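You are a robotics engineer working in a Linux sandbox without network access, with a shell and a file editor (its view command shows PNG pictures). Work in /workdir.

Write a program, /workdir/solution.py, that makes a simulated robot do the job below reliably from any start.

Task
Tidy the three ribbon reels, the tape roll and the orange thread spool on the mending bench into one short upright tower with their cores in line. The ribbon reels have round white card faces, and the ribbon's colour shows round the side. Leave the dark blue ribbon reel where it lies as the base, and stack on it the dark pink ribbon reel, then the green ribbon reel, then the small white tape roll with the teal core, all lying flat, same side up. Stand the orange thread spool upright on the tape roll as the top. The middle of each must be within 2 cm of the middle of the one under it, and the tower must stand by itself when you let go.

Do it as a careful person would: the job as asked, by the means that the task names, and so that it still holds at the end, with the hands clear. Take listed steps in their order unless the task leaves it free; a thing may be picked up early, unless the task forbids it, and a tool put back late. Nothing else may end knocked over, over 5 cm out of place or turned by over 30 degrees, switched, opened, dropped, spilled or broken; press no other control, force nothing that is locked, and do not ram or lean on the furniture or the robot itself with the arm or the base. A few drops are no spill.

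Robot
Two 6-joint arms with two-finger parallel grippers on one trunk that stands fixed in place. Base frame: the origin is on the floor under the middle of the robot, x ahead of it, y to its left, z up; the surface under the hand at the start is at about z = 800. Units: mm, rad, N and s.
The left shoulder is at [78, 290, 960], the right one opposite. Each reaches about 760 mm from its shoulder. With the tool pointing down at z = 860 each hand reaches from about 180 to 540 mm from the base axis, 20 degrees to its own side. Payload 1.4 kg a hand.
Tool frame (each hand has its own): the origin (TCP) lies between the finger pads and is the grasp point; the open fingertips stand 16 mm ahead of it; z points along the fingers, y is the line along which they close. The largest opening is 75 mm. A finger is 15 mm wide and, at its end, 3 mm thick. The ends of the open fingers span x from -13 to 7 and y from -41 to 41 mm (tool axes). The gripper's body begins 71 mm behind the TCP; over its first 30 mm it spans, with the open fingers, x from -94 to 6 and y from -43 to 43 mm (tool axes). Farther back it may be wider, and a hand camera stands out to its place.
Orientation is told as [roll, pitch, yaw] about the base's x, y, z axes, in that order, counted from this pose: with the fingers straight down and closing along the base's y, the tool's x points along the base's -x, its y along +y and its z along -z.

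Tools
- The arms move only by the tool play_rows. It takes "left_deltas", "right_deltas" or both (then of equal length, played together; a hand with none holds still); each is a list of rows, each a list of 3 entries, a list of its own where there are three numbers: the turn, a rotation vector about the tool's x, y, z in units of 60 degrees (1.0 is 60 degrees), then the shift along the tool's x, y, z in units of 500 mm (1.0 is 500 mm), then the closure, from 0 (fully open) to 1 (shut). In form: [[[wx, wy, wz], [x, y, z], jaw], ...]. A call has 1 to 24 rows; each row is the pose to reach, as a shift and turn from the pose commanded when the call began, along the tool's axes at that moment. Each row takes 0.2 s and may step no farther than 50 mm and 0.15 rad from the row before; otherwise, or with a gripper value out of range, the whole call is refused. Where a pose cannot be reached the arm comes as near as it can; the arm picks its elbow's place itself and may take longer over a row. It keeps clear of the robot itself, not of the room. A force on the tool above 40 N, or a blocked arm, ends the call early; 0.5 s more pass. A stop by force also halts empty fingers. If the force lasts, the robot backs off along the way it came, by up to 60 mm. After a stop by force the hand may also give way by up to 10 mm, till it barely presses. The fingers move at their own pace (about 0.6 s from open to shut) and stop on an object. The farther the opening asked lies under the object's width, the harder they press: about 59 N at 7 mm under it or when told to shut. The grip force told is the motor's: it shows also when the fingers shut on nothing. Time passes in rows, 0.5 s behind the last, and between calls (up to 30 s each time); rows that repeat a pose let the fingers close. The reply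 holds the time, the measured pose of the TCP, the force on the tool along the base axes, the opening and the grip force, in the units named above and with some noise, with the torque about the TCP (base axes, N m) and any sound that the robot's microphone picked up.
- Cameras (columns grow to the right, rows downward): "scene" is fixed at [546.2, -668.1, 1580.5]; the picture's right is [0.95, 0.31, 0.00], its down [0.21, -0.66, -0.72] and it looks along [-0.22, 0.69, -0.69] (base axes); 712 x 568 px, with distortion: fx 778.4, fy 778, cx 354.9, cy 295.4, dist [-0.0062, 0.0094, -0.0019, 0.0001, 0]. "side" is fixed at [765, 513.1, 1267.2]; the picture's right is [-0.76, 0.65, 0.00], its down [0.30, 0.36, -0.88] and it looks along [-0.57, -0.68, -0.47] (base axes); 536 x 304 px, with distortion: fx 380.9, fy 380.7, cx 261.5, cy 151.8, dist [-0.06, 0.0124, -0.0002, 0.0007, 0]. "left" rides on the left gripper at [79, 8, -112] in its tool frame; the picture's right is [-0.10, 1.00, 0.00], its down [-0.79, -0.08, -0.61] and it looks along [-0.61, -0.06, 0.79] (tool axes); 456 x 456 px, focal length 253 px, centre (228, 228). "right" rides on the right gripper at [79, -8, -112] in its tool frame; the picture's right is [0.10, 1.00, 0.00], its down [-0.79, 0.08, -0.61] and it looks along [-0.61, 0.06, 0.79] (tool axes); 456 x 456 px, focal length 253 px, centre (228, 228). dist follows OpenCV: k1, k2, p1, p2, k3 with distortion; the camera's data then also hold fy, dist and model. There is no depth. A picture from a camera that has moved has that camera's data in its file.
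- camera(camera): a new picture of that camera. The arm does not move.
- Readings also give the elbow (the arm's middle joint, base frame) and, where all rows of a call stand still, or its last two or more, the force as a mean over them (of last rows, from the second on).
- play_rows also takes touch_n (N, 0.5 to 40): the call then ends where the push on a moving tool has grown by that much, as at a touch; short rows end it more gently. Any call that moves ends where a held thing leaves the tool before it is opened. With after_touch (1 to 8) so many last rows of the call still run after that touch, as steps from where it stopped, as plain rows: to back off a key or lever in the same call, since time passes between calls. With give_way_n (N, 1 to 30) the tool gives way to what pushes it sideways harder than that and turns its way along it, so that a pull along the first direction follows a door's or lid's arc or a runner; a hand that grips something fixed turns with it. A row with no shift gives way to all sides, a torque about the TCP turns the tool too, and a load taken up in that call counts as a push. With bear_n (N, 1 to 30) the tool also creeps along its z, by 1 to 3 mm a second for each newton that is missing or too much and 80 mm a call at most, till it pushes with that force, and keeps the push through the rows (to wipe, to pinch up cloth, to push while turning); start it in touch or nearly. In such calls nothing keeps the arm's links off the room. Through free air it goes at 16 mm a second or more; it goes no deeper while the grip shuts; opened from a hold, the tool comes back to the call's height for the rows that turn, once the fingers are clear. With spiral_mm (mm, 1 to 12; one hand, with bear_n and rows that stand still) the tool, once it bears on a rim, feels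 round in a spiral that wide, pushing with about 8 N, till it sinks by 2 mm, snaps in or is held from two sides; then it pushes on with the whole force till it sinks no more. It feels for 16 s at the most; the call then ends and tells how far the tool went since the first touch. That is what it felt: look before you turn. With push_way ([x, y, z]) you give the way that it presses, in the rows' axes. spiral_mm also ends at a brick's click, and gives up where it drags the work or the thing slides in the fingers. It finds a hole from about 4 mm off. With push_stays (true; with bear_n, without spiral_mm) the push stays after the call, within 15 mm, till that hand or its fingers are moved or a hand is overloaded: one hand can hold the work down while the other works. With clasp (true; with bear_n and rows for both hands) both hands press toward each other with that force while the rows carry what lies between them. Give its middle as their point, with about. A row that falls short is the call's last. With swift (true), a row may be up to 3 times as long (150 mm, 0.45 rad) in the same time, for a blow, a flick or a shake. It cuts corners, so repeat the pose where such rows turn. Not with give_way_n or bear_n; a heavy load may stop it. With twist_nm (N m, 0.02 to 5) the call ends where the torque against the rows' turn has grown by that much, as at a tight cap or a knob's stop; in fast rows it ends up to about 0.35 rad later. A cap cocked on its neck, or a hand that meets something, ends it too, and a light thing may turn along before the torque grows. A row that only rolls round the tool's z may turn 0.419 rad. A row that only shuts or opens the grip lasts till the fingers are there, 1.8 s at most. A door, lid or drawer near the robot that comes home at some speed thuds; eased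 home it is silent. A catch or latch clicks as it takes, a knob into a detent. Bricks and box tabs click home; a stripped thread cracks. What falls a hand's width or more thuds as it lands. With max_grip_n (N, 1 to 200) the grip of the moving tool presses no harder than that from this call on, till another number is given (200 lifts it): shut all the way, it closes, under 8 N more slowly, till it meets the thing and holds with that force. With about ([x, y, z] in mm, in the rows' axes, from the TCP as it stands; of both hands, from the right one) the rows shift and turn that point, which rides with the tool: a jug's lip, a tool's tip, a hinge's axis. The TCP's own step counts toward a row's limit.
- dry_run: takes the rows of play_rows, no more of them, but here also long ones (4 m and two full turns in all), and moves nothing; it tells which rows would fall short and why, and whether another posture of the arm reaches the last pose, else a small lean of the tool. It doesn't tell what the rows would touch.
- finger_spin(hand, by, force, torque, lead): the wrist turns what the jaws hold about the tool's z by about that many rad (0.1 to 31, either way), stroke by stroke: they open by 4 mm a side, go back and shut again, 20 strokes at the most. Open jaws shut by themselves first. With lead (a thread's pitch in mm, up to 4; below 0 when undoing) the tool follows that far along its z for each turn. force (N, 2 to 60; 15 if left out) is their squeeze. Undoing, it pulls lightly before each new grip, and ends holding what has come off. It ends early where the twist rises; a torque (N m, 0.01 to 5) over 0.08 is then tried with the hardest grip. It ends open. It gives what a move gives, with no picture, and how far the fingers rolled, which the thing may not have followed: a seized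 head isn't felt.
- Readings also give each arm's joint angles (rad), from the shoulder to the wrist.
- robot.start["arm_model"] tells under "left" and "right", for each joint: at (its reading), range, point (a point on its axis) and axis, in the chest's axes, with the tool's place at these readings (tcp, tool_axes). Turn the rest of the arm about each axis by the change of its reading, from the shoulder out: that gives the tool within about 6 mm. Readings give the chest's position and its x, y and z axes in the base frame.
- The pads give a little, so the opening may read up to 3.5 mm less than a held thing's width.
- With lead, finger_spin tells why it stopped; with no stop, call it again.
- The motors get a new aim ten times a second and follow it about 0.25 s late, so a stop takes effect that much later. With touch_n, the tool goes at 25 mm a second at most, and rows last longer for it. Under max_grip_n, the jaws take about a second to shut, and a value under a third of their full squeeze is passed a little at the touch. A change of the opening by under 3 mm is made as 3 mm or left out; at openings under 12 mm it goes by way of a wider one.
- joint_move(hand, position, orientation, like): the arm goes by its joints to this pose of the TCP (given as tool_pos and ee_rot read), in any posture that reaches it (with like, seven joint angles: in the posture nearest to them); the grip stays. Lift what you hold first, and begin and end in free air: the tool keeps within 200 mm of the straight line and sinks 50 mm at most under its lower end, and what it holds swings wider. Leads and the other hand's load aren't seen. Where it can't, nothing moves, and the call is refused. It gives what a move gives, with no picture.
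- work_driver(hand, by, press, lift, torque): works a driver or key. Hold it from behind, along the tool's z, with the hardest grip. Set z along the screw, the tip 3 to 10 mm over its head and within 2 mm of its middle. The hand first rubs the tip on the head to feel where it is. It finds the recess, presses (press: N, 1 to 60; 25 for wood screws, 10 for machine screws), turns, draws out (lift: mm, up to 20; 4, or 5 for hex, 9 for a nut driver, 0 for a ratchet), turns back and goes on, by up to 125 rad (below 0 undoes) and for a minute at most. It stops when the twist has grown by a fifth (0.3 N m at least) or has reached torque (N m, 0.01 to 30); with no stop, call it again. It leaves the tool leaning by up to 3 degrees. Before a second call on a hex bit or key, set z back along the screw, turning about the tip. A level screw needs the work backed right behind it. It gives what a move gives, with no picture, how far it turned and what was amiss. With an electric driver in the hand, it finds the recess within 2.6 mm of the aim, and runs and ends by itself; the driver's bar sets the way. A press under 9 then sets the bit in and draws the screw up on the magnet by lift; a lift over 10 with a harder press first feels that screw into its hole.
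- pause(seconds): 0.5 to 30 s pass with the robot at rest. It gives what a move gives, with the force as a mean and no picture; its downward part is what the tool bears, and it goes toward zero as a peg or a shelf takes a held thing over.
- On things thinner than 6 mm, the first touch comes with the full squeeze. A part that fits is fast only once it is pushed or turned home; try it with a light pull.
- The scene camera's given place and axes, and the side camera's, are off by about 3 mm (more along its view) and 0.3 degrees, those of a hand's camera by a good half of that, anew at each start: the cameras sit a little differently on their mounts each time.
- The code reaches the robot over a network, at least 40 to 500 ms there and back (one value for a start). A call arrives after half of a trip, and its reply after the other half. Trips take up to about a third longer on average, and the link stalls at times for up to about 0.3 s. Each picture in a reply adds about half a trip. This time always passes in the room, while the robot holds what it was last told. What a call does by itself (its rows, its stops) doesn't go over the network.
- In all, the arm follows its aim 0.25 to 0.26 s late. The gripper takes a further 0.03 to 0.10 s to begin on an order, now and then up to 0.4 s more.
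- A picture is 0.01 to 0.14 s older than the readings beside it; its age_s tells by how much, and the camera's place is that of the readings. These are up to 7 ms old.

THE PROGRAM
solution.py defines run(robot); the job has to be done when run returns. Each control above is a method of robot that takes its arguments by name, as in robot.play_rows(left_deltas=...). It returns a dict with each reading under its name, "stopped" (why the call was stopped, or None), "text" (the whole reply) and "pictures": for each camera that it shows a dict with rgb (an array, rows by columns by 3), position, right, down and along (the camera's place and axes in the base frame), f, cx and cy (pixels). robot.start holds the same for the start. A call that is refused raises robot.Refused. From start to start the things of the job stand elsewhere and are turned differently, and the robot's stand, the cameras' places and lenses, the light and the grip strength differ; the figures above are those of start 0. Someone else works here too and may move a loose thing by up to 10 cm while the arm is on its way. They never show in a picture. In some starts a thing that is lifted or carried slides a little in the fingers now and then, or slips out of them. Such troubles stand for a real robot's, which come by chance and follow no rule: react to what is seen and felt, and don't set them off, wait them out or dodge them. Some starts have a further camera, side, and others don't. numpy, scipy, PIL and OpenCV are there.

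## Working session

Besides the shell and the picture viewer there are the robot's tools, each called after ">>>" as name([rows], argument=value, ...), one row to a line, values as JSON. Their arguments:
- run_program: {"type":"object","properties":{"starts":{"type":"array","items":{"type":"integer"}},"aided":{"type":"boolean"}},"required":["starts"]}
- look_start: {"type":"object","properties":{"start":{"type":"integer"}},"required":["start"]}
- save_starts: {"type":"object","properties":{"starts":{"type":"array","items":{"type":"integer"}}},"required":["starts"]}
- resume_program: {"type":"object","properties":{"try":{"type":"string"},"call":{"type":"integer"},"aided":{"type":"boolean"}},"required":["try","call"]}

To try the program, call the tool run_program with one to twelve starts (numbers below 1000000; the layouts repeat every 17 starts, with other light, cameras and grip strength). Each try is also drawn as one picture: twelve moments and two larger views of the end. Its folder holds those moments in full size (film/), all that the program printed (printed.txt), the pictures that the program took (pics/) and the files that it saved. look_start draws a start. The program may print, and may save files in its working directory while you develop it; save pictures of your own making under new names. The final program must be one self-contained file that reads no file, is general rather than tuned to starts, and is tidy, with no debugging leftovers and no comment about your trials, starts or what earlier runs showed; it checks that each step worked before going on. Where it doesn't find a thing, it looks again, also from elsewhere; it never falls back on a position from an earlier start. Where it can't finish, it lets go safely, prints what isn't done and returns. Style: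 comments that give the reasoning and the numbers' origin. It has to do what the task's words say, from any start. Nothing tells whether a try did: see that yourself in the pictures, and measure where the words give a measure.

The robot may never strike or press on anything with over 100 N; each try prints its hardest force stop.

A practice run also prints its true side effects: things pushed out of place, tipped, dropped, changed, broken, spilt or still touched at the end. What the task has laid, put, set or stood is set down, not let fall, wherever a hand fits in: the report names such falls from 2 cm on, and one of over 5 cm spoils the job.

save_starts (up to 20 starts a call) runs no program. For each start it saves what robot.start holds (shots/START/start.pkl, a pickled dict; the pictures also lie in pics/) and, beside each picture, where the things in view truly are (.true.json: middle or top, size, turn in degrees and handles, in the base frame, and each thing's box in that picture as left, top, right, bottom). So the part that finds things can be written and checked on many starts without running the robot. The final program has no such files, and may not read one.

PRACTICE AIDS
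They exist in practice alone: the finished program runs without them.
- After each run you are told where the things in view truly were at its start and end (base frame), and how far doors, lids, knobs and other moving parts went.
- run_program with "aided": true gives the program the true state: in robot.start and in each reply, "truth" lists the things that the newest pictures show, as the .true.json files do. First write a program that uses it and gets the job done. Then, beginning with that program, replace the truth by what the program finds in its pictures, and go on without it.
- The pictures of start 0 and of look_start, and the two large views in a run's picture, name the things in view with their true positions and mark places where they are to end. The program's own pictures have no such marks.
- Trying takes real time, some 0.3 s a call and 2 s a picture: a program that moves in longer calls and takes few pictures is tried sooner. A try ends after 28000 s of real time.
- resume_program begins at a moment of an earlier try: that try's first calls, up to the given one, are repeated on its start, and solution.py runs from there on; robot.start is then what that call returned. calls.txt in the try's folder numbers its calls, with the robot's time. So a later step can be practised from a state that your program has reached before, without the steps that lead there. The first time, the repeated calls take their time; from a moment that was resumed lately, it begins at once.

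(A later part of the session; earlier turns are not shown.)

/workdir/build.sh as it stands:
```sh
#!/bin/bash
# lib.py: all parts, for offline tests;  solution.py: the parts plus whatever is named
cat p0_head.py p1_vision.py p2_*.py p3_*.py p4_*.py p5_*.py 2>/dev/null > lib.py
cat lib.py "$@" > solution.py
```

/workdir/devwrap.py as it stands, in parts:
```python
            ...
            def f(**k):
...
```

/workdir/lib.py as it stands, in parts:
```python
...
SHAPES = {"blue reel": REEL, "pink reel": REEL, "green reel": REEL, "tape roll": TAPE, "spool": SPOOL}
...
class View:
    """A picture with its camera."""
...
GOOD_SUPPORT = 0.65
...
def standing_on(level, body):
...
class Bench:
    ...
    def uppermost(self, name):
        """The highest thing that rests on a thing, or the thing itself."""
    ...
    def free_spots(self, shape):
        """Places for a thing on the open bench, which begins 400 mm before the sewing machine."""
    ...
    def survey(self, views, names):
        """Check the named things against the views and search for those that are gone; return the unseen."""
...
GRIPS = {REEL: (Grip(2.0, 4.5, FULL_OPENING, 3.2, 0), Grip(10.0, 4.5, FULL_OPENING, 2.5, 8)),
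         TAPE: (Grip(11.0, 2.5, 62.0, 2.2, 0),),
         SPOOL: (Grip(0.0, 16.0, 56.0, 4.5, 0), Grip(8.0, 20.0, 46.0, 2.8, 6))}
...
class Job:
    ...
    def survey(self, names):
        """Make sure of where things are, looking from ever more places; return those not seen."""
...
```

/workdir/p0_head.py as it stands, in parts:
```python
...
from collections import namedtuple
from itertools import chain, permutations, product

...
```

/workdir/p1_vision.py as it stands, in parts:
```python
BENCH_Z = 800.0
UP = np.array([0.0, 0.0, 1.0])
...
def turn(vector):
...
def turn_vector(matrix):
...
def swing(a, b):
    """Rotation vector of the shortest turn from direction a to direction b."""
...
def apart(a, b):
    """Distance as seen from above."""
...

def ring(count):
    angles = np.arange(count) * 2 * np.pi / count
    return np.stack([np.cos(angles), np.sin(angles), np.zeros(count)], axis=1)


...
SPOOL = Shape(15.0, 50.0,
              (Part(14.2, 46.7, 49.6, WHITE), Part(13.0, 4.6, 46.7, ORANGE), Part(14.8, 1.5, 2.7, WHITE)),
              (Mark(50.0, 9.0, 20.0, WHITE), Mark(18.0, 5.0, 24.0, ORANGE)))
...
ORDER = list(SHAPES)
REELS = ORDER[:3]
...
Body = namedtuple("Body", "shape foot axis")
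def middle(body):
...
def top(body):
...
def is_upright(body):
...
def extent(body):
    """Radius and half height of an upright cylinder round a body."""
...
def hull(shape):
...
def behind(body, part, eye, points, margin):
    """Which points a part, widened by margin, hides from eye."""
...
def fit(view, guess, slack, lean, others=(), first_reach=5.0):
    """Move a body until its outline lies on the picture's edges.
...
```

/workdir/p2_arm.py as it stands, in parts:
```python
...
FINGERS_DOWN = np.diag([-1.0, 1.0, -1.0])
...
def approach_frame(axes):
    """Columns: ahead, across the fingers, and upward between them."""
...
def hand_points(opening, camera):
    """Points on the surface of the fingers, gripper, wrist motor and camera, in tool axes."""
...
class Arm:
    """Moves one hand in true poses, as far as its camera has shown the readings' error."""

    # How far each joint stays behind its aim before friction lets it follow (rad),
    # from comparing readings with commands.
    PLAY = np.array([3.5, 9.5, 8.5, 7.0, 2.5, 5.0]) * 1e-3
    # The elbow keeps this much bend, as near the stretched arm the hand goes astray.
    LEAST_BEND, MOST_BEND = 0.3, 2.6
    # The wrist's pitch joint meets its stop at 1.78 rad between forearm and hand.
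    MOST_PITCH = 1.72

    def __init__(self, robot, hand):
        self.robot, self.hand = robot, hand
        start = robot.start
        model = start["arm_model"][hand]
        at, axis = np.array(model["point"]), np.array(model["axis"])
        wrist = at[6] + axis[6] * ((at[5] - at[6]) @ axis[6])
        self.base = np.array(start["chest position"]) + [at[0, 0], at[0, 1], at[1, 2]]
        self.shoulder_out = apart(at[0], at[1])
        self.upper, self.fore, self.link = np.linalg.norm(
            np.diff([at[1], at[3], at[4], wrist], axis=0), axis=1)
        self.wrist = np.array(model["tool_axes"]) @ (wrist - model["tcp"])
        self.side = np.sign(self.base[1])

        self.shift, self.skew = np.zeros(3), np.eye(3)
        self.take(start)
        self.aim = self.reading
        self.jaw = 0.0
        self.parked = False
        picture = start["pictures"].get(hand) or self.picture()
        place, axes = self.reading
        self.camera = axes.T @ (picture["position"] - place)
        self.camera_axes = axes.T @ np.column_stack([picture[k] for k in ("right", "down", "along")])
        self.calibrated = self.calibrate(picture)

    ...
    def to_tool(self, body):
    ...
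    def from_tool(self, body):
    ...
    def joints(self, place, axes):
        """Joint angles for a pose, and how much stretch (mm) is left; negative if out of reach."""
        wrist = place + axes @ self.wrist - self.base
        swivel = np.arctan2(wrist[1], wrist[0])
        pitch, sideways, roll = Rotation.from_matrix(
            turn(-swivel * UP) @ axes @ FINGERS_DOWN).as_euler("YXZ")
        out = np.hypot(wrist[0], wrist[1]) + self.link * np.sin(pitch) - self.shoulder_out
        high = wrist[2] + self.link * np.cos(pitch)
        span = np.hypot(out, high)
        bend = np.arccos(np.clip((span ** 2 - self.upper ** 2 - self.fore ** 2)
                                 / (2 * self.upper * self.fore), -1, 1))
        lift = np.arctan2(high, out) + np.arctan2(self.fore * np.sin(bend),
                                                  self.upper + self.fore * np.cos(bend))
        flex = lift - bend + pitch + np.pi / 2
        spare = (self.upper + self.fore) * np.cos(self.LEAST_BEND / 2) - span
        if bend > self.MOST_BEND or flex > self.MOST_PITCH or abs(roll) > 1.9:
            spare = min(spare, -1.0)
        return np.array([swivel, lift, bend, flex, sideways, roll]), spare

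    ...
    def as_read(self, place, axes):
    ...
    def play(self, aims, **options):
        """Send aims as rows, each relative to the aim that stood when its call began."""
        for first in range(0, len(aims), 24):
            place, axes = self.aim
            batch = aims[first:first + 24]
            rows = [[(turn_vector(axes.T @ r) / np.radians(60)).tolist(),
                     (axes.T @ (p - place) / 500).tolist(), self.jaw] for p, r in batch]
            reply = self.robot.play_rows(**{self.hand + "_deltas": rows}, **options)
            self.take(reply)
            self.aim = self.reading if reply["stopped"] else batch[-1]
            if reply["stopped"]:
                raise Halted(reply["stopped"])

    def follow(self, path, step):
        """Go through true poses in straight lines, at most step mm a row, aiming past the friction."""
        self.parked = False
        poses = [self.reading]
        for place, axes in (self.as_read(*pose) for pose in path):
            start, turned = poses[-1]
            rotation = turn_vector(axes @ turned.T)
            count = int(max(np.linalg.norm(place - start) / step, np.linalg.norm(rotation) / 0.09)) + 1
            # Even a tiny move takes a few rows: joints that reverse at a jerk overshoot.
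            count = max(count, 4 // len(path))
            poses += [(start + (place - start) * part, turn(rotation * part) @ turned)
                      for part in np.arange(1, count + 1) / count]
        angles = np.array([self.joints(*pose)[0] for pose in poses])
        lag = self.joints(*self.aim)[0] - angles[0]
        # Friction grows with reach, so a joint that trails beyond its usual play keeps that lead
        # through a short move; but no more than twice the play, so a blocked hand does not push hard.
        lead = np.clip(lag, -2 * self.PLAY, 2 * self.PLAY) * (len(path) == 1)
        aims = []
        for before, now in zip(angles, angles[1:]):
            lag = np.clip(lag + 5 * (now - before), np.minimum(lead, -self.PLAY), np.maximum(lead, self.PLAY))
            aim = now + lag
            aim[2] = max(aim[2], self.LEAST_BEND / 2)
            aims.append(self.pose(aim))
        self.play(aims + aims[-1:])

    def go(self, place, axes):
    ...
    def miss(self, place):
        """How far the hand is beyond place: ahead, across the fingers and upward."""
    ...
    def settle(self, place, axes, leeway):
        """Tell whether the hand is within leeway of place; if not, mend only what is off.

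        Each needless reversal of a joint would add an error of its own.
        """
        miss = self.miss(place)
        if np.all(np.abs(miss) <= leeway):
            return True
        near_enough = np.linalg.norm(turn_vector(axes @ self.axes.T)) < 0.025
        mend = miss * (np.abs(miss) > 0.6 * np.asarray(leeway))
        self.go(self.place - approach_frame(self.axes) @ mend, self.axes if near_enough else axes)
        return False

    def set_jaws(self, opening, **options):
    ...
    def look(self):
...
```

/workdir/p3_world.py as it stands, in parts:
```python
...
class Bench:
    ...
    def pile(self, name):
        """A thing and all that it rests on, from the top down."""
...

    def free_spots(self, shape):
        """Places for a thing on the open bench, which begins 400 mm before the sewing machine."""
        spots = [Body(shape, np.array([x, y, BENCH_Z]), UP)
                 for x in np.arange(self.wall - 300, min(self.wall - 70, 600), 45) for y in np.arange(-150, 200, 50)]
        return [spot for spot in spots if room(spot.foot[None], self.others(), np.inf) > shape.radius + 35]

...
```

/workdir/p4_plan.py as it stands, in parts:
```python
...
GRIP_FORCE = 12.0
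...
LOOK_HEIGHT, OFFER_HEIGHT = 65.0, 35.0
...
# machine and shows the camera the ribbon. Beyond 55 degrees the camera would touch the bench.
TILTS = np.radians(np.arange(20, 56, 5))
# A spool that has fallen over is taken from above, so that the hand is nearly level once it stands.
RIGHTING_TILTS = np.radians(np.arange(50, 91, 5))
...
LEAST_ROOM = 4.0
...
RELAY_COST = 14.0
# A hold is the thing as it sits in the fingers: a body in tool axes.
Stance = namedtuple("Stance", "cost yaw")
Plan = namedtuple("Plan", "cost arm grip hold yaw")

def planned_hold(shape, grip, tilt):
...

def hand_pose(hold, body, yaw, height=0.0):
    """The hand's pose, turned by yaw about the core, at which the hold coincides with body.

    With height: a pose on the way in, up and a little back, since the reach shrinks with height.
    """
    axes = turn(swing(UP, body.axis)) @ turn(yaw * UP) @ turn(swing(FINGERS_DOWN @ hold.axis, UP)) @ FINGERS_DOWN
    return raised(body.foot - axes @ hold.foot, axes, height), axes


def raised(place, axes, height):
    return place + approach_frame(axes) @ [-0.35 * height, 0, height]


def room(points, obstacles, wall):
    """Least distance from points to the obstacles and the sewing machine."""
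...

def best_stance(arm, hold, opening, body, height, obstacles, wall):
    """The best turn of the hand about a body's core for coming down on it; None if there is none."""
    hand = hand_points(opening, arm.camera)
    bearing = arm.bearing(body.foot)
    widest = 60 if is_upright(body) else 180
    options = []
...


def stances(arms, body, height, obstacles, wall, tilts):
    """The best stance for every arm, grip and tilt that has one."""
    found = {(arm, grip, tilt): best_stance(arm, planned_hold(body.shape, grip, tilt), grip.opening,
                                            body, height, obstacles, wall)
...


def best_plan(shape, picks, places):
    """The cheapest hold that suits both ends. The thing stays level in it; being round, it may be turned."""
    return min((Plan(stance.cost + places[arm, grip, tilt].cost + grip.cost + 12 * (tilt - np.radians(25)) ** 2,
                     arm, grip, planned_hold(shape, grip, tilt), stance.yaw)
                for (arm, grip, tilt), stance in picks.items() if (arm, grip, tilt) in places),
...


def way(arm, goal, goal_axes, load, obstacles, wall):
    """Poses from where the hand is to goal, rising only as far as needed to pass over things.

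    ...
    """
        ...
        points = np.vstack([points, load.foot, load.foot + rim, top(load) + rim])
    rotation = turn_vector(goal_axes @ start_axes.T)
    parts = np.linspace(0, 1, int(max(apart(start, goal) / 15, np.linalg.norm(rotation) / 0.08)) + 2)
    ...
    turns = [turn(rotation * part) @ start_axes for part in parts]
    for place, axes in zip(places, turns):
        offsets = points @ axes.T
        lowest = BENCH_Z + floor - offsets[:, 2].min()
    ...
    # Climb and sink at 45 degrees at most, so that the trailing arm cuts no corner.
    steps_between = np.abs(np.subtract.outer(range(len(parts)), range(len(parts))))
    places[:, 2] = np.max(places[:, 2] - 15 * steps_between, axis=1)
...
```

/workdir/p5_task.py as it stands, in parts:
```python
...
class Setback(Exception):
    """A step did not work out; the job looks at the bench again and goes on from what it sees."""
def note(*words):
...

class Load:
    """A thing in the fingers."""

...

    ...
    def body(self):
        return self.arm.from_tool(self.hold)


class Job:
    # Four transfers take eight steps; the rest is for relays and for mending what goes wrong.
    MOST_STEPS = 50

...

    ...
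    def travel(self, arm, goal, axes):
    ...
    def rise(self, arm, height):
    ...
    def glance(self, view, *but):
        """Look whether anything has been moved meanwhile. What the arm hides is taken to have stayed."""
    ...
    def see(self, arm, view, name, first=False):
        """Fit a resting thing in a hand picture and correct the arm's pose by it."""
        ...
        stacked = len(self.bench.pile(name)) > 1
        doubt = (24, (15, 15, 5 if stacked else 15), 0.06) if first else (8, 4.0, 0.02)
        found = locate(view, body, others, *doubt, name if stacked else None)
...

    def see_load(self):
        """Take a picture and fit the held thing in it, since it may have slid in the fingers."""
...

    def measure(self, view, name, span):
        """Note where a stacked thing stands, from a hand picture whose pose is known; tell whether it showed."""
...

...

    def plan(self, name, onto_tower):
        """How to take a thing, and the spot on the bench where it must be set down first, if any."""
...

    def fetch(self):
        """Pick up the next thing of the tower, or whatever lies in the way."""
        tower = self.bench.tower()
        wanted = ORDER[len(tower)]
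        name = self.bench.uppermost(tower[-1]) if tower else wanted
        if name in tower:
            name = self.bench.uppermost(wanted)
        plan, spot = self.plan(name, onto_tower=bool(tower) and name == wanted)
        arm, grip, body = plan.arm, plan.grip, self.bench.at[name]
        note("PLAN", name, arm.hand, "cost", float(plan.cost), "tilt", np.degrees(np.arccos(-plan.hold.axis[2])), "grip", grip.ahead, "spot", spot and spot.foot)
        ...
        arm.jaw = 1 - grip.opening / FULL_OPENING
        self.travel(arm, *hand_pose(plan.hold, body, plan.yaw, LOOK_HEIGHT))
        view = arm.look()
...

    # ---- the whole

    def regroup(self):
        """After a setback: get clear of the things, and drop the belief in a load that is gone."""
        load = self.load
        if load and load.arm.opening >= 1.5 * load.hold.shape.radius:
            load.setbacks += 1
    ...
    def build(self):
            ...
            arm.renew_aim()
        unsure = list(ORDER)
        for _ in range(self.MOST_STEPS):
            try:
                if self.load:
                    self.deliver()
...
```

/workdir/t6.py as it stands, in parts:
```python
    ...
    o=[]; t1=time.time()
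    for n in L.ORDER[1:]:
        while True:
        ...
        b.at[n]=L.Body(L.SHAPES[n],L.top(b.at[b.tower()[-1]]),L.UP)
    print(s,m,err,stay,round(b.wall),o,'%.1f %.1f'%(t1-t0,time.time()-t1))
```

```bash
cd /workdir && python - <<'E'
def sub(s,a,b):
    assert s.count(a)==1,(s.count(a),a); return s.replace(a,b)
s=open('p1_vision.py').read()
s=sub(s,'''def ring(count):''','''def steps_to(start, goal, step, angle, least=1):
    """Poses from start (left out) to goal, at most step mm and angle rad apart."""
    shift, rotation = goal[0] - start[0], turn_vector(goal[1] @ start[1].T)
    count = max(int(max(np.linalg.norm(shift) / step, np.linalg.norm(rotation) / angle)) + 1, least)
    return [(start[0] + shift * part, turn(rotation * part) @ start[1]) for part in np.arange(1, count + 1) / count]


def angle_between(a, b):
    return np.linalg.norm(turn_vector(a @ b.T))


def ring(count):''')
open('p1_vision.py','w').write(s)

s=open('p2_arm.py').read()
s=sub(s,'''        span = np.hypot(out, high)
        bend = np.arccos(np.clip((span ** 2 - self.upper ** 2 - self.fore ** 2)
                                 / (2 * self.upper * self.fore), -1, 1))
''','''        span = np.hypot(out, high)
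        cosine = (span ** 2 - self.upper ** 2 - self.fore ** 2) / (2 * self.upper * self.fore)
        bend = np.arccos(np.clip(cosine, -1, np.cos(0.9 * self.LEAST_BEND)))
''')
s=sub(s,'"""Joint angles for a pose, and how much stretch (mm) is left; negative if out of reach."""','"""Joint angles for a pose, or as near as allowed, and the stretch left (mm); negative if out of reach."""')
s=sub(s,"LEAST_BEND, MOST_BEND = 0.3, 2.6","LEAST_BEND, MOST_BEND = 0.34, 2.6")
s=sub(s,'''        """Send aims as rows, each relative to the aim that stood when its call began."""
''','''        """Send aims as rows, each relative to the aim that stood when its call began."""
        aims = [aim for pair in zip([self.aim] + aims, aims) for aim in steps_to(*pair, 45.0, 0.14)]
''')
a=s.index("        for place, axes in (self.as_read(*pose) for pose in path):"); b=s.index("        angles = np.array([self.joints(*pose)[0] for pose in poses])")
s=s[:a]+'''        for pose in path:
            # Even a tiny move takes a few rows: joints that reverse at a jerk overshoot.
            poses += steps_to(poses[-1], self.as_read(*pose), step, 0.09, 4 // len(path))
'''+s[b:]
s=sub(s,'''            aim = now + lag
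            aim[2] = max(aim[2], self.LEAST_BEND / 2)
            aims.append(self.pose(aim))
''','''            aims.append(self.pose(now + lag))
''')
s=sub(s,"near_enough = np.linalg.norm(turn_vector(axes @ self.axes.T)) < 0.025","near_enough = angle_between(axes, self.axes) < 0.025 and self.spare(place, self.axes) > 0")
s=sub(s,'''        self.parked = False
        picture =''','''        self.parked = False
        # Poses at which a grip or a set-down has failed.
        self.shunned = []
        picture =''')
open('p2_arm.py','w').write(s)

s=open('p4_plan.py').read()
s=sub(s,"TILTS = np.radians(np.arange(20, 56, 5))","TILTS = np.radians(np.arange(10, 56, 5))")
s=sub(s,'''Stance = namedtuple("Stance", "cost yaw")
Plan = namedtuple("Plan", "cost arm grip hold yaw")''','''# A stance is the hand's turn about the thing's core, and how much farther out it leans than the hold asks.
Stance = namedtuple("Stance", "cost yaw lean")
Plan = namedtuple("Plan", "cost arm grip hold stance")''')
a=s.index('def hand_pose('); b=s.index('def raised(')
s=s[:a]+'''def hand_pose(hold, body, yaw, lean, height=0.0):
    """The hand's pose at which the hold coincides with body, or a pose that much higher on the way in."""
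    axes = (turn(swing(UP, body.axis)) @ turn(yaw * UP) @ turn([0.0, -lean, 0.0])
            @ turn(swing(FINGERS_DOWN @ hold.axis, UP)) @ FINGERS_DOWN)
    return raised(body.foot - axes @ hold.foot, axes, height), axes


def reachable_pose(arm, hold, body, stance, height=0.0):
    """As hand_pose, leaning out by a few degrees more where the arm turns out to be too short."""
    for extra in np.radians(np.arange(6)):
        pose = hand_pose(hold, body, stance.yaw, stance.lean + extra, height)
        if arm.spare(*pose) >= 0:
            break
    return pose


'''+s[b:]
s=sub(s,'''def raised(place, axes, height):
''','''def raised(place, axes, height):
    """Up, and a little back, since the reach shrinks with height."""
''')
a=s.index('def best_stance('); b=s.index('def stances(')
s=s[:a]+'''def hidden_share(body, eyes, obstacles):
    """The largest share of a body's rims that the obstacles hide from any of the eyes."""
    rim = body.shape.radius * ring(12) @ turn(swing(UP, body.axis)).T
    points = np.vstack([body.foot + rim, top(body) + rim])
    return max(np.any([behind(other, hull(other.shape), eye, points, 3.0) for other in obstacles], axis=0).mean()
               for eye in eyes)


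def best_stance(arm, hold, opening, body, height, obstacles, wall, lean=0.0):
    """The best turn of the hand about a body's core for coming down on it; None if there is none."""
    hand = hand_points(opening, arm.camera)
    bearing = arm.bearing(body.foot)
    best = None
    for yaw in bearing + np.radians(sorted(range(-90, 91, 10) if is_upright(body) else range(-180, 180, 10), key=abs)):
        place, axes = hand_pose(hold, body, yaw, lean)
        cost = 3 * np.linalg.norm(swing(turn(bearing * UP)[:, 1], axes[:, 1])) ** 2
        if (best and cost >= best.cost) or abs(axes[2, 1]) > 0.5:
            continue
        points = hand @ axes.T
        stops = np.linspace(place, raised(place, axes, height), 4)
        spare = min(arm.spare(stop, axes) for stop in stops[[0, -1]])
        if spare < 0 or place[2] + points[:, 2].min() < BENCH_Z + 1:
            continue
        body_over_bench = place[2] + points[hand[:, 2] < -40, 2].min() - BENCH_Z
        gap = min(body_over_bench, room(np.vstack(stops[:, None] + points), obstacles, wall))
        hidden = hidden_share(body, stops + axes @ arm.camera, obstacles)
        if gap < LEAST_ROOM or hidden > 0.5:
            continue
        cost += max(0, 22 - gap) ** 2 / 20 + max(0, 22 - spare) ** 2 / 40 + 40 * hidden ** 2
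        cost += 10 * sum(np.linalg.norm(place - p) < 25 and angle_between(axes, r) < 0.3 for p, r in arm.shunned)
        if best is None or cost < best.cost:
            best = Stance(cost, yaw, lean)
    return best


'''+s[b:]
s=sub(s,"planned_hold(shape, grip, tilt), stance.yaw)","planned_hold(shape, grip, tilt), stance)")
a=s.index("    rotation = turn_vector(goal_axes @ start_axes.T)"); b=s.index("    for place, axes in zip(places, turns):\n        offsets")
s=s[:a]+'''    places, turns = map(np.array, zip((start, start_axes), *steps_to((start, start_axes), (goal, goal_axes), 15, 0.08)))
'''+s[b:]
s=s.replace("range(len(parts)), range(len(parts))","range(len(places)), range(len(places))")
open('p4_plan.py','w').write(s)

s=open('p5_task.py').read()
s=sub(s,"else (8, 4.0, 0.02)","else (8, 4.0, 0.003)")
a=s.index('    def see_load(self):'); b=s.index('    def measure(self')
s=s[:a]+'''    def see_load(self, just_gripped=False):
        """Take a picture and look whether the held thing has slid or turned in the fingers.

        White on white leaves a fit loose, so each freer explanation has to be clearly better.
        """
        load, arm = self.load, self.load.arm
        if not load.is_held:
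            raise Setback(f"the {load.name} is not in the fingers")
        view, guess, others = arm.look(), load.body, self.bench.others()
        kept = fit(view, guess, 2.0 if just_gripped else 0.05, 0.002, others, 2.0)
        best = kept
        for lean, pivots, gain in ((0.002, [0], 0.12), (0.2, [-0.35, 0, 0.35], 0.17)):
            if best.support > 0.8:
                break
            guesses = []
            for pivot, slide, creep in product(pivots, (0, 7, 14), (-5, 0, 5)):
                axis = turn(pivot * arm.axes[:, 1]) @ guess.axis
                centre = middle(guess) + approach_frame(arm.axes) @ [creep, 0, -slide]
                guesses.append(Body(guess.shape, centre - axis * guess.shape.height / 2, axis))
            found = max((fit(view, body, 5.0, lean, others, 4.0) for body in guesses), key=lambda f: f.support)
            if found.support > max(best.support + gain, GOOD_SUPPORT):
                best = found
        note("  held off", best.body.foot - guess.foot, "lean", np.degrees(swing(best.body.axis, UP)), "sup", round(kept.support * 100), round(best.support * 100), best.count, "w", arm.opening)
        if best is not kept or just_gripped:
            load.hold = arm.to_tool(best.body)
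        return view

'''+s[b:]
s=sub(s,'''        return self.arm.from_tool(self.hold)
''','''        return self.arm.from_tool(self.hold)

    @property
    def is_held(self):
        return self.arm.opening > 1.5 * self.hold.shape.radius
''')
a=s.index("        self.travel(arm, *hand_pose(plan.hold, body, plan.yaw, LOOK_HEIGHT))"); b=s.index("    # ---- the whole")
s=s[:a]+'''        pose = partial(reachable_pose, arm, plan.hold, body, plan.stance)
        with shunning(arm, pose()):
            self.travel(arm, *pose(LOOK_HEIGHT))
            view = arm.look()
            self.see(arm, view, name, first=True)
            for moved in self.glance(view, name):
                raise Setback(f"the {moved} has been moved")
            # Line up with the fingertips just over the thing, where a sideways step still harms nothing.
            self.steer(arm, name, partial(pose, 2 * extent(body)[1] - grip.tips + 12), (4.0, 1.3, 6.0))
            self.steer(arm, name, pose, (grip.leeway, 3.0, grip.leeway))

        # The fingers will push the thing to the middle between them.
        hold = arm.to_tool(self.bench.at.pop(name))
        hold.foot[1] -= middle(hold)[1]
        self.load = Load(arm, name, grip, hold, body, spot)
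        arm.set_jaws(0.0, max_grip_n=GRIP_FORCE)
        self.rise(arm, 25.0)
        self.glance(self.see_load(just_gripped=True))

    def steer(self, arm, name, pose, leeway):
        """Bring the hand to pose() by what its camera shows of a resting thing."""
        arm.go(*pose())
        for tries_left in range(5, -1, -1):
            self.see(arm, self.see_load() if self.load else arm.look(), name)
            note("   miss", arm.miss(pose()[0]))
            # Friction may make the hand hunt round its goal; the leeway has a margin of half again.
            if arm.settle(*pose(), np.multiply(leeway, 1.0 if tries_left > 2 else 1.5)):
                return
        raise Setback(f"the hand did not get into place at the {name}")

    # ---- setting down

    def stance_at(self, target, leave_out, most_lean):
        """A stance for setting the load down; let go while leaning a little, it settles by itself."""
        load = self.load
        for lean in sorted(np.radians(np.arange(-most_lean, most_lean + 1, 4)), key=abs):
            stance = best_stance(load.arm, load.hold, load.grip.opening, target, OFFER_HEIGHT,
                                 self.bench.others(*leave_out), self.bench.wall, lean)
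            if stance:
                return stance
        return None

    def offer(self, target, stance, height):
        """The hand's pose with the load's lowest edge that high over target."""
        load = self.load
        axes = reachable_pose(load.arm, load.hold, target, stance, height)[1]
        dip = target.shape.radius * np.hypot(*(axes @ load.hold.axis)[:2])
        return reachable_pose(load.arm, load.hold, target._replace(foot=target.foot + dip * UP), stance, height)

    def deliver(self):
        """Stand the held thing on the tower if that is its turn and can be done, else on the bench."""
        load, tower = self.load, self.bench.tower()
        if (load.spot is None and load.setbacks < 3 and tower and ORDER[len(tower)] == load.name
                and self.bench.uppermost(tower[-1]) == tower[-1]):
            stance = self.stance_at(self.tower_top(), tower, 4)
            if stance:
                with shunning(load.arm, self.offer(self.tower_top(), stance, 0.0)):
                    return self.stack(tower, stance)
        near = (load.spot or load.source).foot
        spots = sorted(self.bench.free_spots(load.hold.shape), key=lambda spot: apart(spot.foot, near))
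        # A spool topples from 30 degrees on, and sooner as it rocks; the flat things cannot.
        for most_lean, spot in product((4, 12) if load.hold.shape is SPOOL else (4, 32), spots):
            stance = self.stance_at(spot, (), most_lean)
            if stance:
                return self.set_aside(spot, stance)
        raise Setback(f"there is no place for the {load.name}")

    def tower_top(self):
        return Body(self.load.hold.shape, top(self.bench.at[self.bench.tower()[-1]]), UP)

    def stack(self, tower, stance):
        arm, name = self.load.arm, self.load.name
        # The highest reel shows the most edges, and its ribbon tells it from the others.
        mark = [member for member in tower if member in REELS][-1]
        arm.shift[:2] /= 2
        self.travel(arm, *self.offer(self.tower_top(), stance, OFFER_HEIGHT))
        view = self.see_load()
        self.see(arm, view, mark, first=True)
        if tower[-1] != mark and not (self.measure(view, tower[-1], 12) and self.bench.tower() == tower):
            raise Setback(f"the {tower[-1]} is not where it was")
        # Line up while still clear of the tower: a sideways step in touch would drag it along.
        target = self.tower_top()
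        self.steer(arm, mark, partial(self.offer, target, stance, 12.0), (2.5, 2.0, 5.0))
        self.set_down(target, stance, 0.0)
        if not self.measure(arm.look(), name, 14):
            raise Setback(f"the {name} is not where it was put")

    def set_aside(self, spot, stance):
        self.travel(self.load.arm, *self.offer(spot, stance, 20.0))
        self.see_load()
        # Nothing shows the bench's height here, so the soft arm aims a little below it.
        self.set_down(spot, stance, 2.0)

    def set_down(self, target, stance, press):
        load, arm = self.load, self.load.arm
        pose = partial(self.offer, target._replace(foot=target.foot - press * UP), stance, 0.0)
        arm.go(*pose())
        self.see_load()
        for _ in range(2):
            note("   down", arm.miss(pose()[0]))
            gap = arm.miss(pose()[0])[2] - press
            if gap > 2.5:
                arm.go(arm.place - gap * UP, arm.axes)
        self.bench.at[load.name] = standing_on(target.foot[2], load.body)
        arm.set_jaws(load.grip.opening)
        self.load = None
        self.rise(arm, target.shape.height + 15)

'''+s[b:]
s=sub(s,'''class Load:''','''@contextmanager
def shunning(arm, pose):
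    """Remember a pose at which a step fails, so that the next plan prefers another."""
    try:
        yield
    except (Setback, Halted):
        arm.shunned.append(pose)
        raise


class Load:''')
s=sub(s,"if load and load.arm.opening >= 1.5 * load.hold.shape.radius:","if load and load.is_held:")
s=sub(s,'''        unsure = list(ORDER)
        for _ in range(self.MOST_STEPS):
            try:
''','''        unsure, shaken = list(ORDER), False
        for _ in range(self.MOST_STEPS):
            try:
                if shaken:
                    self.regroup()
                    shaken = False
''')
s=sub(s,'''                unsure = list(ORDER)
                self.regroup()
''','''                unsure, shaken = list(ORDER), True
''')
s=sub(s,"MOST_STEPS = 50","MOST_STEPS = 24")
open('p5_task.py','w').write(s)
s=open('p0_head.py').read()
s=sub(s,"from itertools","from contextlib import contextmanager\nfrom functools import partial\nfrom itertools")
open('p0_head.py','w').write(s)
E
./build.sh devwrap.py && (for s in $(seq 0 16); do echo $s; done | OMP_NUM_THREADS=1 xargs -P 2 -n 1 python t6.py | sort -n | cut -d']' -f4-)
```

```text
 645 ['l c0 t35 g2', 'l c0 t35 g2', 'l c0 t30 g11', 'l c0 t35 g0'] 2.0 2.0
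 797 ['l c0 t25 g2', 'l c0 t30 g2', 'l c0 t30 g11', 'r c2 t50 g0'] 1.9 1.9
 743 ['r c0 t35 g2', 'r c0 t40 g2', 'l c11 t50 g11', 'r c1 t40 g0'] 1.7 2.2
 693 ['r c0 t30 g2', 'r c0 t35 g2', 'l c1 t45 g11', 'r c0 t35 g0'] 1.8 2.1
 631 ['l c0 t25 g2', 'l c0 t25 g2', 'l c0 t25 g11', 'r c0 t30 g0'] 1.9 1.7
 683 ['l c0 t25 g2', 'l c0 t25 g2', 'l c0 t25 g11', 'r c0 t25 g0'] 1.8 1.9
 641 ['l c0 t25 g2', 'l c0 t25 g2', 'l c1 t40 g11', 'r c0 t25 g0'] 1.6 2.0
 703 ['r c0 t30 g2', 'r c0 t35 g2', 'l c0 t40 g11', 'r c0 t40 g0'] 1.6 2.2
 643 ['r c0 t25 g2', 'l c0 t25 g2', 'l c1 t45 g11', 'r c9 t50 g8'] 1.7 2.0
 645 ['l c0 t25 g2', 'l c0 t25 g2', 'no hand can get at the tape roll', 'r c3 t50 g0'] 1.6 6.9
 690 ['r c0 t25 g2', 'r c0 t25 g2', 'r c0 t25 g11', 'r c0 t25 g0'] 1.7 1.9
 689 ['r c0 t30 g2', 'l c0 t35 g2', 'l c0 t40 g11', 'l c15 t50 g8'] 1.8 9.7
 735 ['l c1 t45 g2', 'l c1 t45 g2', 'l c1 t45 g11', 'r c11 t55 g0'] 1.7 2.3
 699 ['r c5 t50 g2', 'l c6 t50 g2', 'l c7 t45 g11', 'r c10 t55 g0'] 1.6 2.2
 691 ['l c0 t30 g2', 'l c0 t30 g2', 'l c0 t30 g11', 'r c2 t45 g0'] 1.7 2.0
 743 ['r c0 t30 g2', 'r c0 t30 g2', 'l c1 t40 g11', 'r c0 t35 g0'] 1.6 1.9
 743 ['r c0 t30 g2', 'l c0 t25 g2', 'l c0 t35 g11', 'r c3 t50 g0'] 1.6 1.9
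```

```bash
cd /workdir && cat > t9.py <<'E'
from dev import *
class R:
    def __init__(s,st): s.start=st
st=pickle.load(open(f'shots/9/start.pkl','rb')); j=L.Job(R(st)); b=j.bench
b.survey([L.View(st['pictures'][c]) for c in j.cameras],L.ORDER)
for stage in range(3):
    if stage: b.at[L.ORDER[stage]]=L.Body(L.REEL,L.top(b.at[b.tower()[-1]]),L.UP)
    P=L.stances(j.arms,b.at['tape roll'],65,b.others('tape roll'),b.wall,L.TILTS)
    print(stage,[(k[0].hand[0],round(np.degrees(k[2])),round(v.cost),round(np.degrees(v.yaw))) for k,v in P.items()])
body=b.at['tape roll']; obs=b.others('tape roll'); g=L.GRIPS[L.TAPE][0]
for arm in j.arms[:1]:
  for t in (20,30,40,45,50,55):
    o=[]
    for y in range(-60,61,10):
        hold=L.planned_hold(L.TAPE,g,np.radians(t)); p,ax=L.hand_pose(hold,body,np.radians(y),0); pts=L.hand_points(g.opening,arm.camera)@ax.T
        stops=np.linspace(p,L.raised(p,ax,65),4); A=np.vstack(stops[:,None]+pts)
        o.append('%3d/%3d/%3d/%2d'%(min(arm.spare(s,ax) for s in stops),L.room(A,[],b.wall),L.room(A,obs,1e4),100*L.hidden_share(body,stops+ax@arm.camera,obs)))
    print(t,' '.join(o))
E
python t9.py
```

```text
0 [('l', 35, 12, 4), ('l', 40, 3, -6), ('l', 45, 2, -16), ('l', 50, 8, -16)]
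1 [('l', 40, 14, -16), ('l', 45, 18, -16)]
2 []
20 -20/-32/  0/ 0 -13/-36/ -1/ 0  -9/-37/  0/ 0  -6/-35/  4/ 0  -5/-31/ 13/ 0  -5/-24/ 19/50  -7/-16/ 15/100 -10/-24/ 14/100 -14/-31/ 14/100 -22/-35/ 15/100 -31/-37/ 14/41 -42/-36/  5/ 0 -53/-32/  0/ 0
30   9/-23/ -2/ 0  22/-24/ -5/ 0  30/-23/ -4/ 0  35/-19/ -4/ 0  38/-14/  3/ 0  38/ -7/  6/50  34/  1/  9/100  29/ -7/  4/100  20/-14/  4/100   6/-19/  6/100 -10/-23/  3/41 -28/-24/ -4/ 0 -47/-23/ -4/ 0
40  39/-13/ -1/ 0  58/-11/-10/ 0  69/ -8/-12/ 0  77/ -3/-12/ 0  81/  3/ -5/ 0  80/ 11/ -5/50  76/ 21/ -2/100  67/ 11/  0/100  54/  3/ -2/100  34/ -3/ -4/100  11/ -8/ -5/41 -15/-11/-12/33 -42/-13/-12/100
45  54/ -8/ -2/ 0  75/ -5/ -9/ 0  88/  0/-16/ 0  97/  5/-16/ 0 101/ 13/-10/ 0 100/ 21/-10/50  95/ 30/ -6/100  85/ 21/ -4/100  71/ 13/ -6/100  48/  5/ -9/100  21/  0/-10/41  -9/ -5/-16/33 -41/ -8/-16/100
50  69/ -3/  0/ 0  91/  1/ -8/ 0 106/  7/-20/ 0 116/ 14/-21/ 0 120/ 19/-15/ 0 120/ 24/-14/50 114/ 30/-11/100 103/ 24/ -8/100  87/ 19/-11/100  62/ 14/-13/100  31/  7/-15/41  -3/  1/-21/33 -40/ -3/-21/100
55  83/  1/  0/ 0 106/  7/-10/ 0 122/ 10/-19/ 0 133/ 14/-26/ 0 138/ 19/-20/ 0 137/ 24/-19/50 131/ 30/-14/100 119/ 24/-12/100 101/ 19/-15/100  76/ 14/-19/100  42/ 10/-19/41   2/  7/-25/50 -40/  1/-21/100
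```

```bash
cd /workdir && python - <<'E'
def sub(s,a,b):
    assert s.count(a)==1,(s.count(a),a); return s.replace(a,b)
s=open('p3_world.py').read()
s=sub(s,'''    def free_spots(self, shape):''','''    def foreseen(self, name):
        """What will be there when a thing's turn comes: the tower under it, its place, the later things."""
        index, bodies = ORDER.index(name), []
        foot = np.r_[self.at[ORDER[0]].foot[:2], BENCH_Z]
        for member in ORDER[:index + 1]:
            bodies.append(Body(SHAPES[member], foot, UP))
            foot = top(bodies[-1])
        return bodies[:-1], bodies[-1], self.others(*ORDER[:index + 1])

    def free_spots(self, shape):''')
open('p3_world.py','w').write(s)

s=open('p4_plan.py').read()
s=sub(s,'''def stances(arms, body, height, obstacles, wall, tilts):
    """The best stance for every arm, grip and tilt that has one."""
''','''def stances(arms, body, height, obstacles, wall, tilts=None):
    """The best stance for every arm, grip and tilt that has one."""
    if tilts is None:
        tilts = TILTS if body.axis[2] > 0.7 else RIGHTING_TILTS
''')
s=sub(s,'''    rim = body.shape.radius * ring(12) @ turn(swing(UP, body.axis)).T
''','''    if not obstacles:
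        return 0.0
    rim = body.shape.radius * ring(12) @ turn(swing(UP, body.axis)).T
''')
s=sub(s,'''def way(arm''','''def grip_cost(arms, body, obstacles, wall):
    return min((stance.cost + grip.cost for (_, grip, _), stance
                in stances(arms, body, LOOK_HEIGHT, obstacles, wall).items()), default=np.inf)


def next_move(arms, bench):
    """The thing to take next, and whether it may go straight onto the tower."""
    tower = bench.tower()
    wanted = ORDER[len(tower)]
    for name in tower[-1:] + [wanted]:
        if bench.uppermost(name) != name:
            return bench.uppermost(name), bench.uppermost(name) == wanted
    # The growing tower may hem a later thing in: that is moved into the open while it can be.
    for name in [name for name in ORDER[max(len(tower), 1):] if name in bench.at]:
        body = bench.at[name]
        if len(bench.pile(name)) > 1:
            continue
        under, _, later = bench.foreseen(name)
        cost = grip_cost(arms, body, under + later, bench.wall)
        bearable = 8 + (grip_cost(arms, body, under[:1], bench.wall) if cost > 8 else 0)
        if cost <= bearable:
            continue
        neighbours = sorted((other for other in bench.at if other not in (name, ORDER[0])),
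                            key=lambda other: apart(bench.at[other].foot, body.foot))
        for count in range(len(neighbours) + 1):
            if grip_cost(arms, body, bench.others(name, *neighbours[:count]), bench.wall) <= bearable:
                first = bench.uppermost(neighbours[0] if count else name)
                return first, first == wanted
    return wanted, bool(tower)


def plan_move(arms, bench, name, may_stack):
    """How to take a thing, and the spot on the bench where it must be set down first, if any."""
    body = bench.at[name]
    beside = bench.others(*(bench.pile(name) if is_upright(body) else [name]))
    picks = stances(arms, body, LOOK_HEIGHT, beside, bench.wall)
    under, target, later = bench.foreseen(name)
    places = stances(arms, target, OFFER_HEIGHT, later, bench.wall, np.union1d(TILTS, RIGHTING_TILTS))
    direct = best_plan(body.shape, picks, places) if may_stack else None
    best = (direct.cost, direct, None) if direct else (np.inf, None, None)
    # A relay can do no better than the easiest grip and the easiest set-down.
    least = RELAY_COST + sum(min((stance.cost + key[1].cost for key, stance in ends.items()), default=np.inf)
                             for ends in (picks, places))
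    for spot in sorted(bench.free_spots(body.shape), key=lambda spot: apart(spot.foot, body.foot)):
        if best[0] <= least + 4:
            break
        stops = stances(arms, spot, LOOK_HEIGHT, bench.others(name) + under, bench.wall)
        first, second = best_plan(body.shape, picks, stops), best_plan(body.shape, stops, places)
        if first and second and RELAY_COST + first.cost + second.cost < best[0]:
            best = (RELAY_COST + first.cost + second.cost, first, spot)
    return best[1:]


def way(arm''')
s=s.replace("TILTS = np.radians(np.arange(10, 56, 5))","TILTS = np.radians(np.arange(10, 56, 5))")
open('p4_plan.py','w').write(s)

s=open('p5_task.py').read()
a=s.index('    def plan(self, name, onto_tower):'); b=s.index("        arm, grip, body = plan.arm")
s=s[:a]+'''    def fetch(self):
        """Pick up the next thing of the tower, or whatever lies in the way."""
        name, may_stack = next_move(self.arms, self.bench)
        plan, spot = plan_move(self.arms, self.bench, name, may_stack)
        if plan is None:
            raise Setback(f"no hand can bring the {name} to its place")
'''+s[b:]
open('p5_task.py','w').write(s)
s=open('t6.py').read()
a=s.index("    for n in L.ORDER[1:]:"); b=s.index("    print(s,m")
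s=s[:a]+'''    for _ in range(9):
        if b.tower()==L.ORDER: break
        n,may=L.next_move(j.arms,b); p,spot=L.plan_move(j.arms,b,n,may)
        if not p: o.append('NONE '+n); break
        o.append('%s %s c%d t%d g%d%s'%(n[0],p.arm.hand[0],p.cost,round(np.degrees(np.arccos(-p.hold.axis[2]))),p.grip.ahead,' ->%s'%spot.foot[:2] if spot else ''))
        b.at[n]=spot or L.Body(L.SHAPES[n],L.top(b.at[b.tower()[-1]]),L.UP)
'''+s[b:]
open('t6.py','w').write(s)
E
./build.sh devwrap.py && (for s in $(seq 0 16); do echo $s; done | OMP_NUM_THREADS=1 xargs -P 2 -n 1 python t6.py | sort -n | cut -d']' -f4-)
```

```text
 645 ['p l c0 t35 g2', 'g l c0 t35 g2', 't l c0 t30 g11', 's l c0 t35 g0'] 1.5 5.2
 797 ['p l c0 t25 g2', 'g l c0 t30 g2', 't l c0 t30 g11', 's r c2 t50 g0'] 1.5 5.1
 743 ['p r c0 t35 g2', 'g r c0 t40 g2', 't l c11 t50 g11', 's r c1 t40 g0'] 1.4 5.8
 693 ['p r c0 t30 g2', 'g r c0 t35 g2', 't l c1 t45 g11', 's r c0 t35 g0'] 1.6 5.3
 631 ['p l c0 t25 g2', 'g l c0 t25 g2', 't l c0 t25 g11', 's r c0 t30 g0'] 1.9 5.2
 683 ['p l c0 t25 g2', 'g l c0 t25 g2', 't l c0 t25 g11', 's r c0 t25 g0'] 1.8 5.5
 641 ['p l c0 t25 g2', 'g l c0 t25 g2', 't l c1 t40 g11', 's r c0 t25 g0'] 1.6 6.2
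 703 ['p r c0 t30 g2', 'g r c0 t35 g2', 't l c0 t40 g11', 's r c0 t40 g0'] 1.6 6.2
 643 ['p r c0 t25 g2', 'g l c0 t25 g2', 't l c1 t45 g11', 's r c9 t50 g8'] 1.9 6.5
 645 ['t l c3 t45 g11 ->[480.   0.]', 'p l c0 t25 g2', 'g l c0 t25 g2', 't l c0 t30 g11', 's r c3 t50 g0'] 1.6 9.3
 690 ['p r c0 t25 g2', 'g r c0 t25 g2', 't r c0 t25 g11', 's r c0 t25 g0'] 1.7 5.3
 689 ['p r c0 t30 g2', 'g l c0 t35 g2', 't l c0 t40 g11', 's l c15 t50 g8'] 1.6 7.5
 735 ['p l c1 t45 g2', 'g l c1 t45 g2', 't l c1 t45 g11', 's r c11 t55 g0'] 2.0 6.1
 699 ['p r c5 t50 g2', 'g l c6 t50 g2', 't l c7 t45 g11', 's r c10 t55 g0'] 1.7 5.6
 691 ['p l c0 t30 g2', 'g l c0 t30 g2', 't l c0 t30 g11', 's r c2 t45 g0'] 1.8 6.1
 743 ['p r c0 t30 g2', 'g r c0 t30 g2', 't l c1 t40 g11', 's r c0 t35 g0'] 1.5 5.5
 743 ['p r c0 t30 g2', 'g l c0 t25 g2', 't l c0 t35 g11', 's r c3 t50 g0'] 1.6 5.4
```

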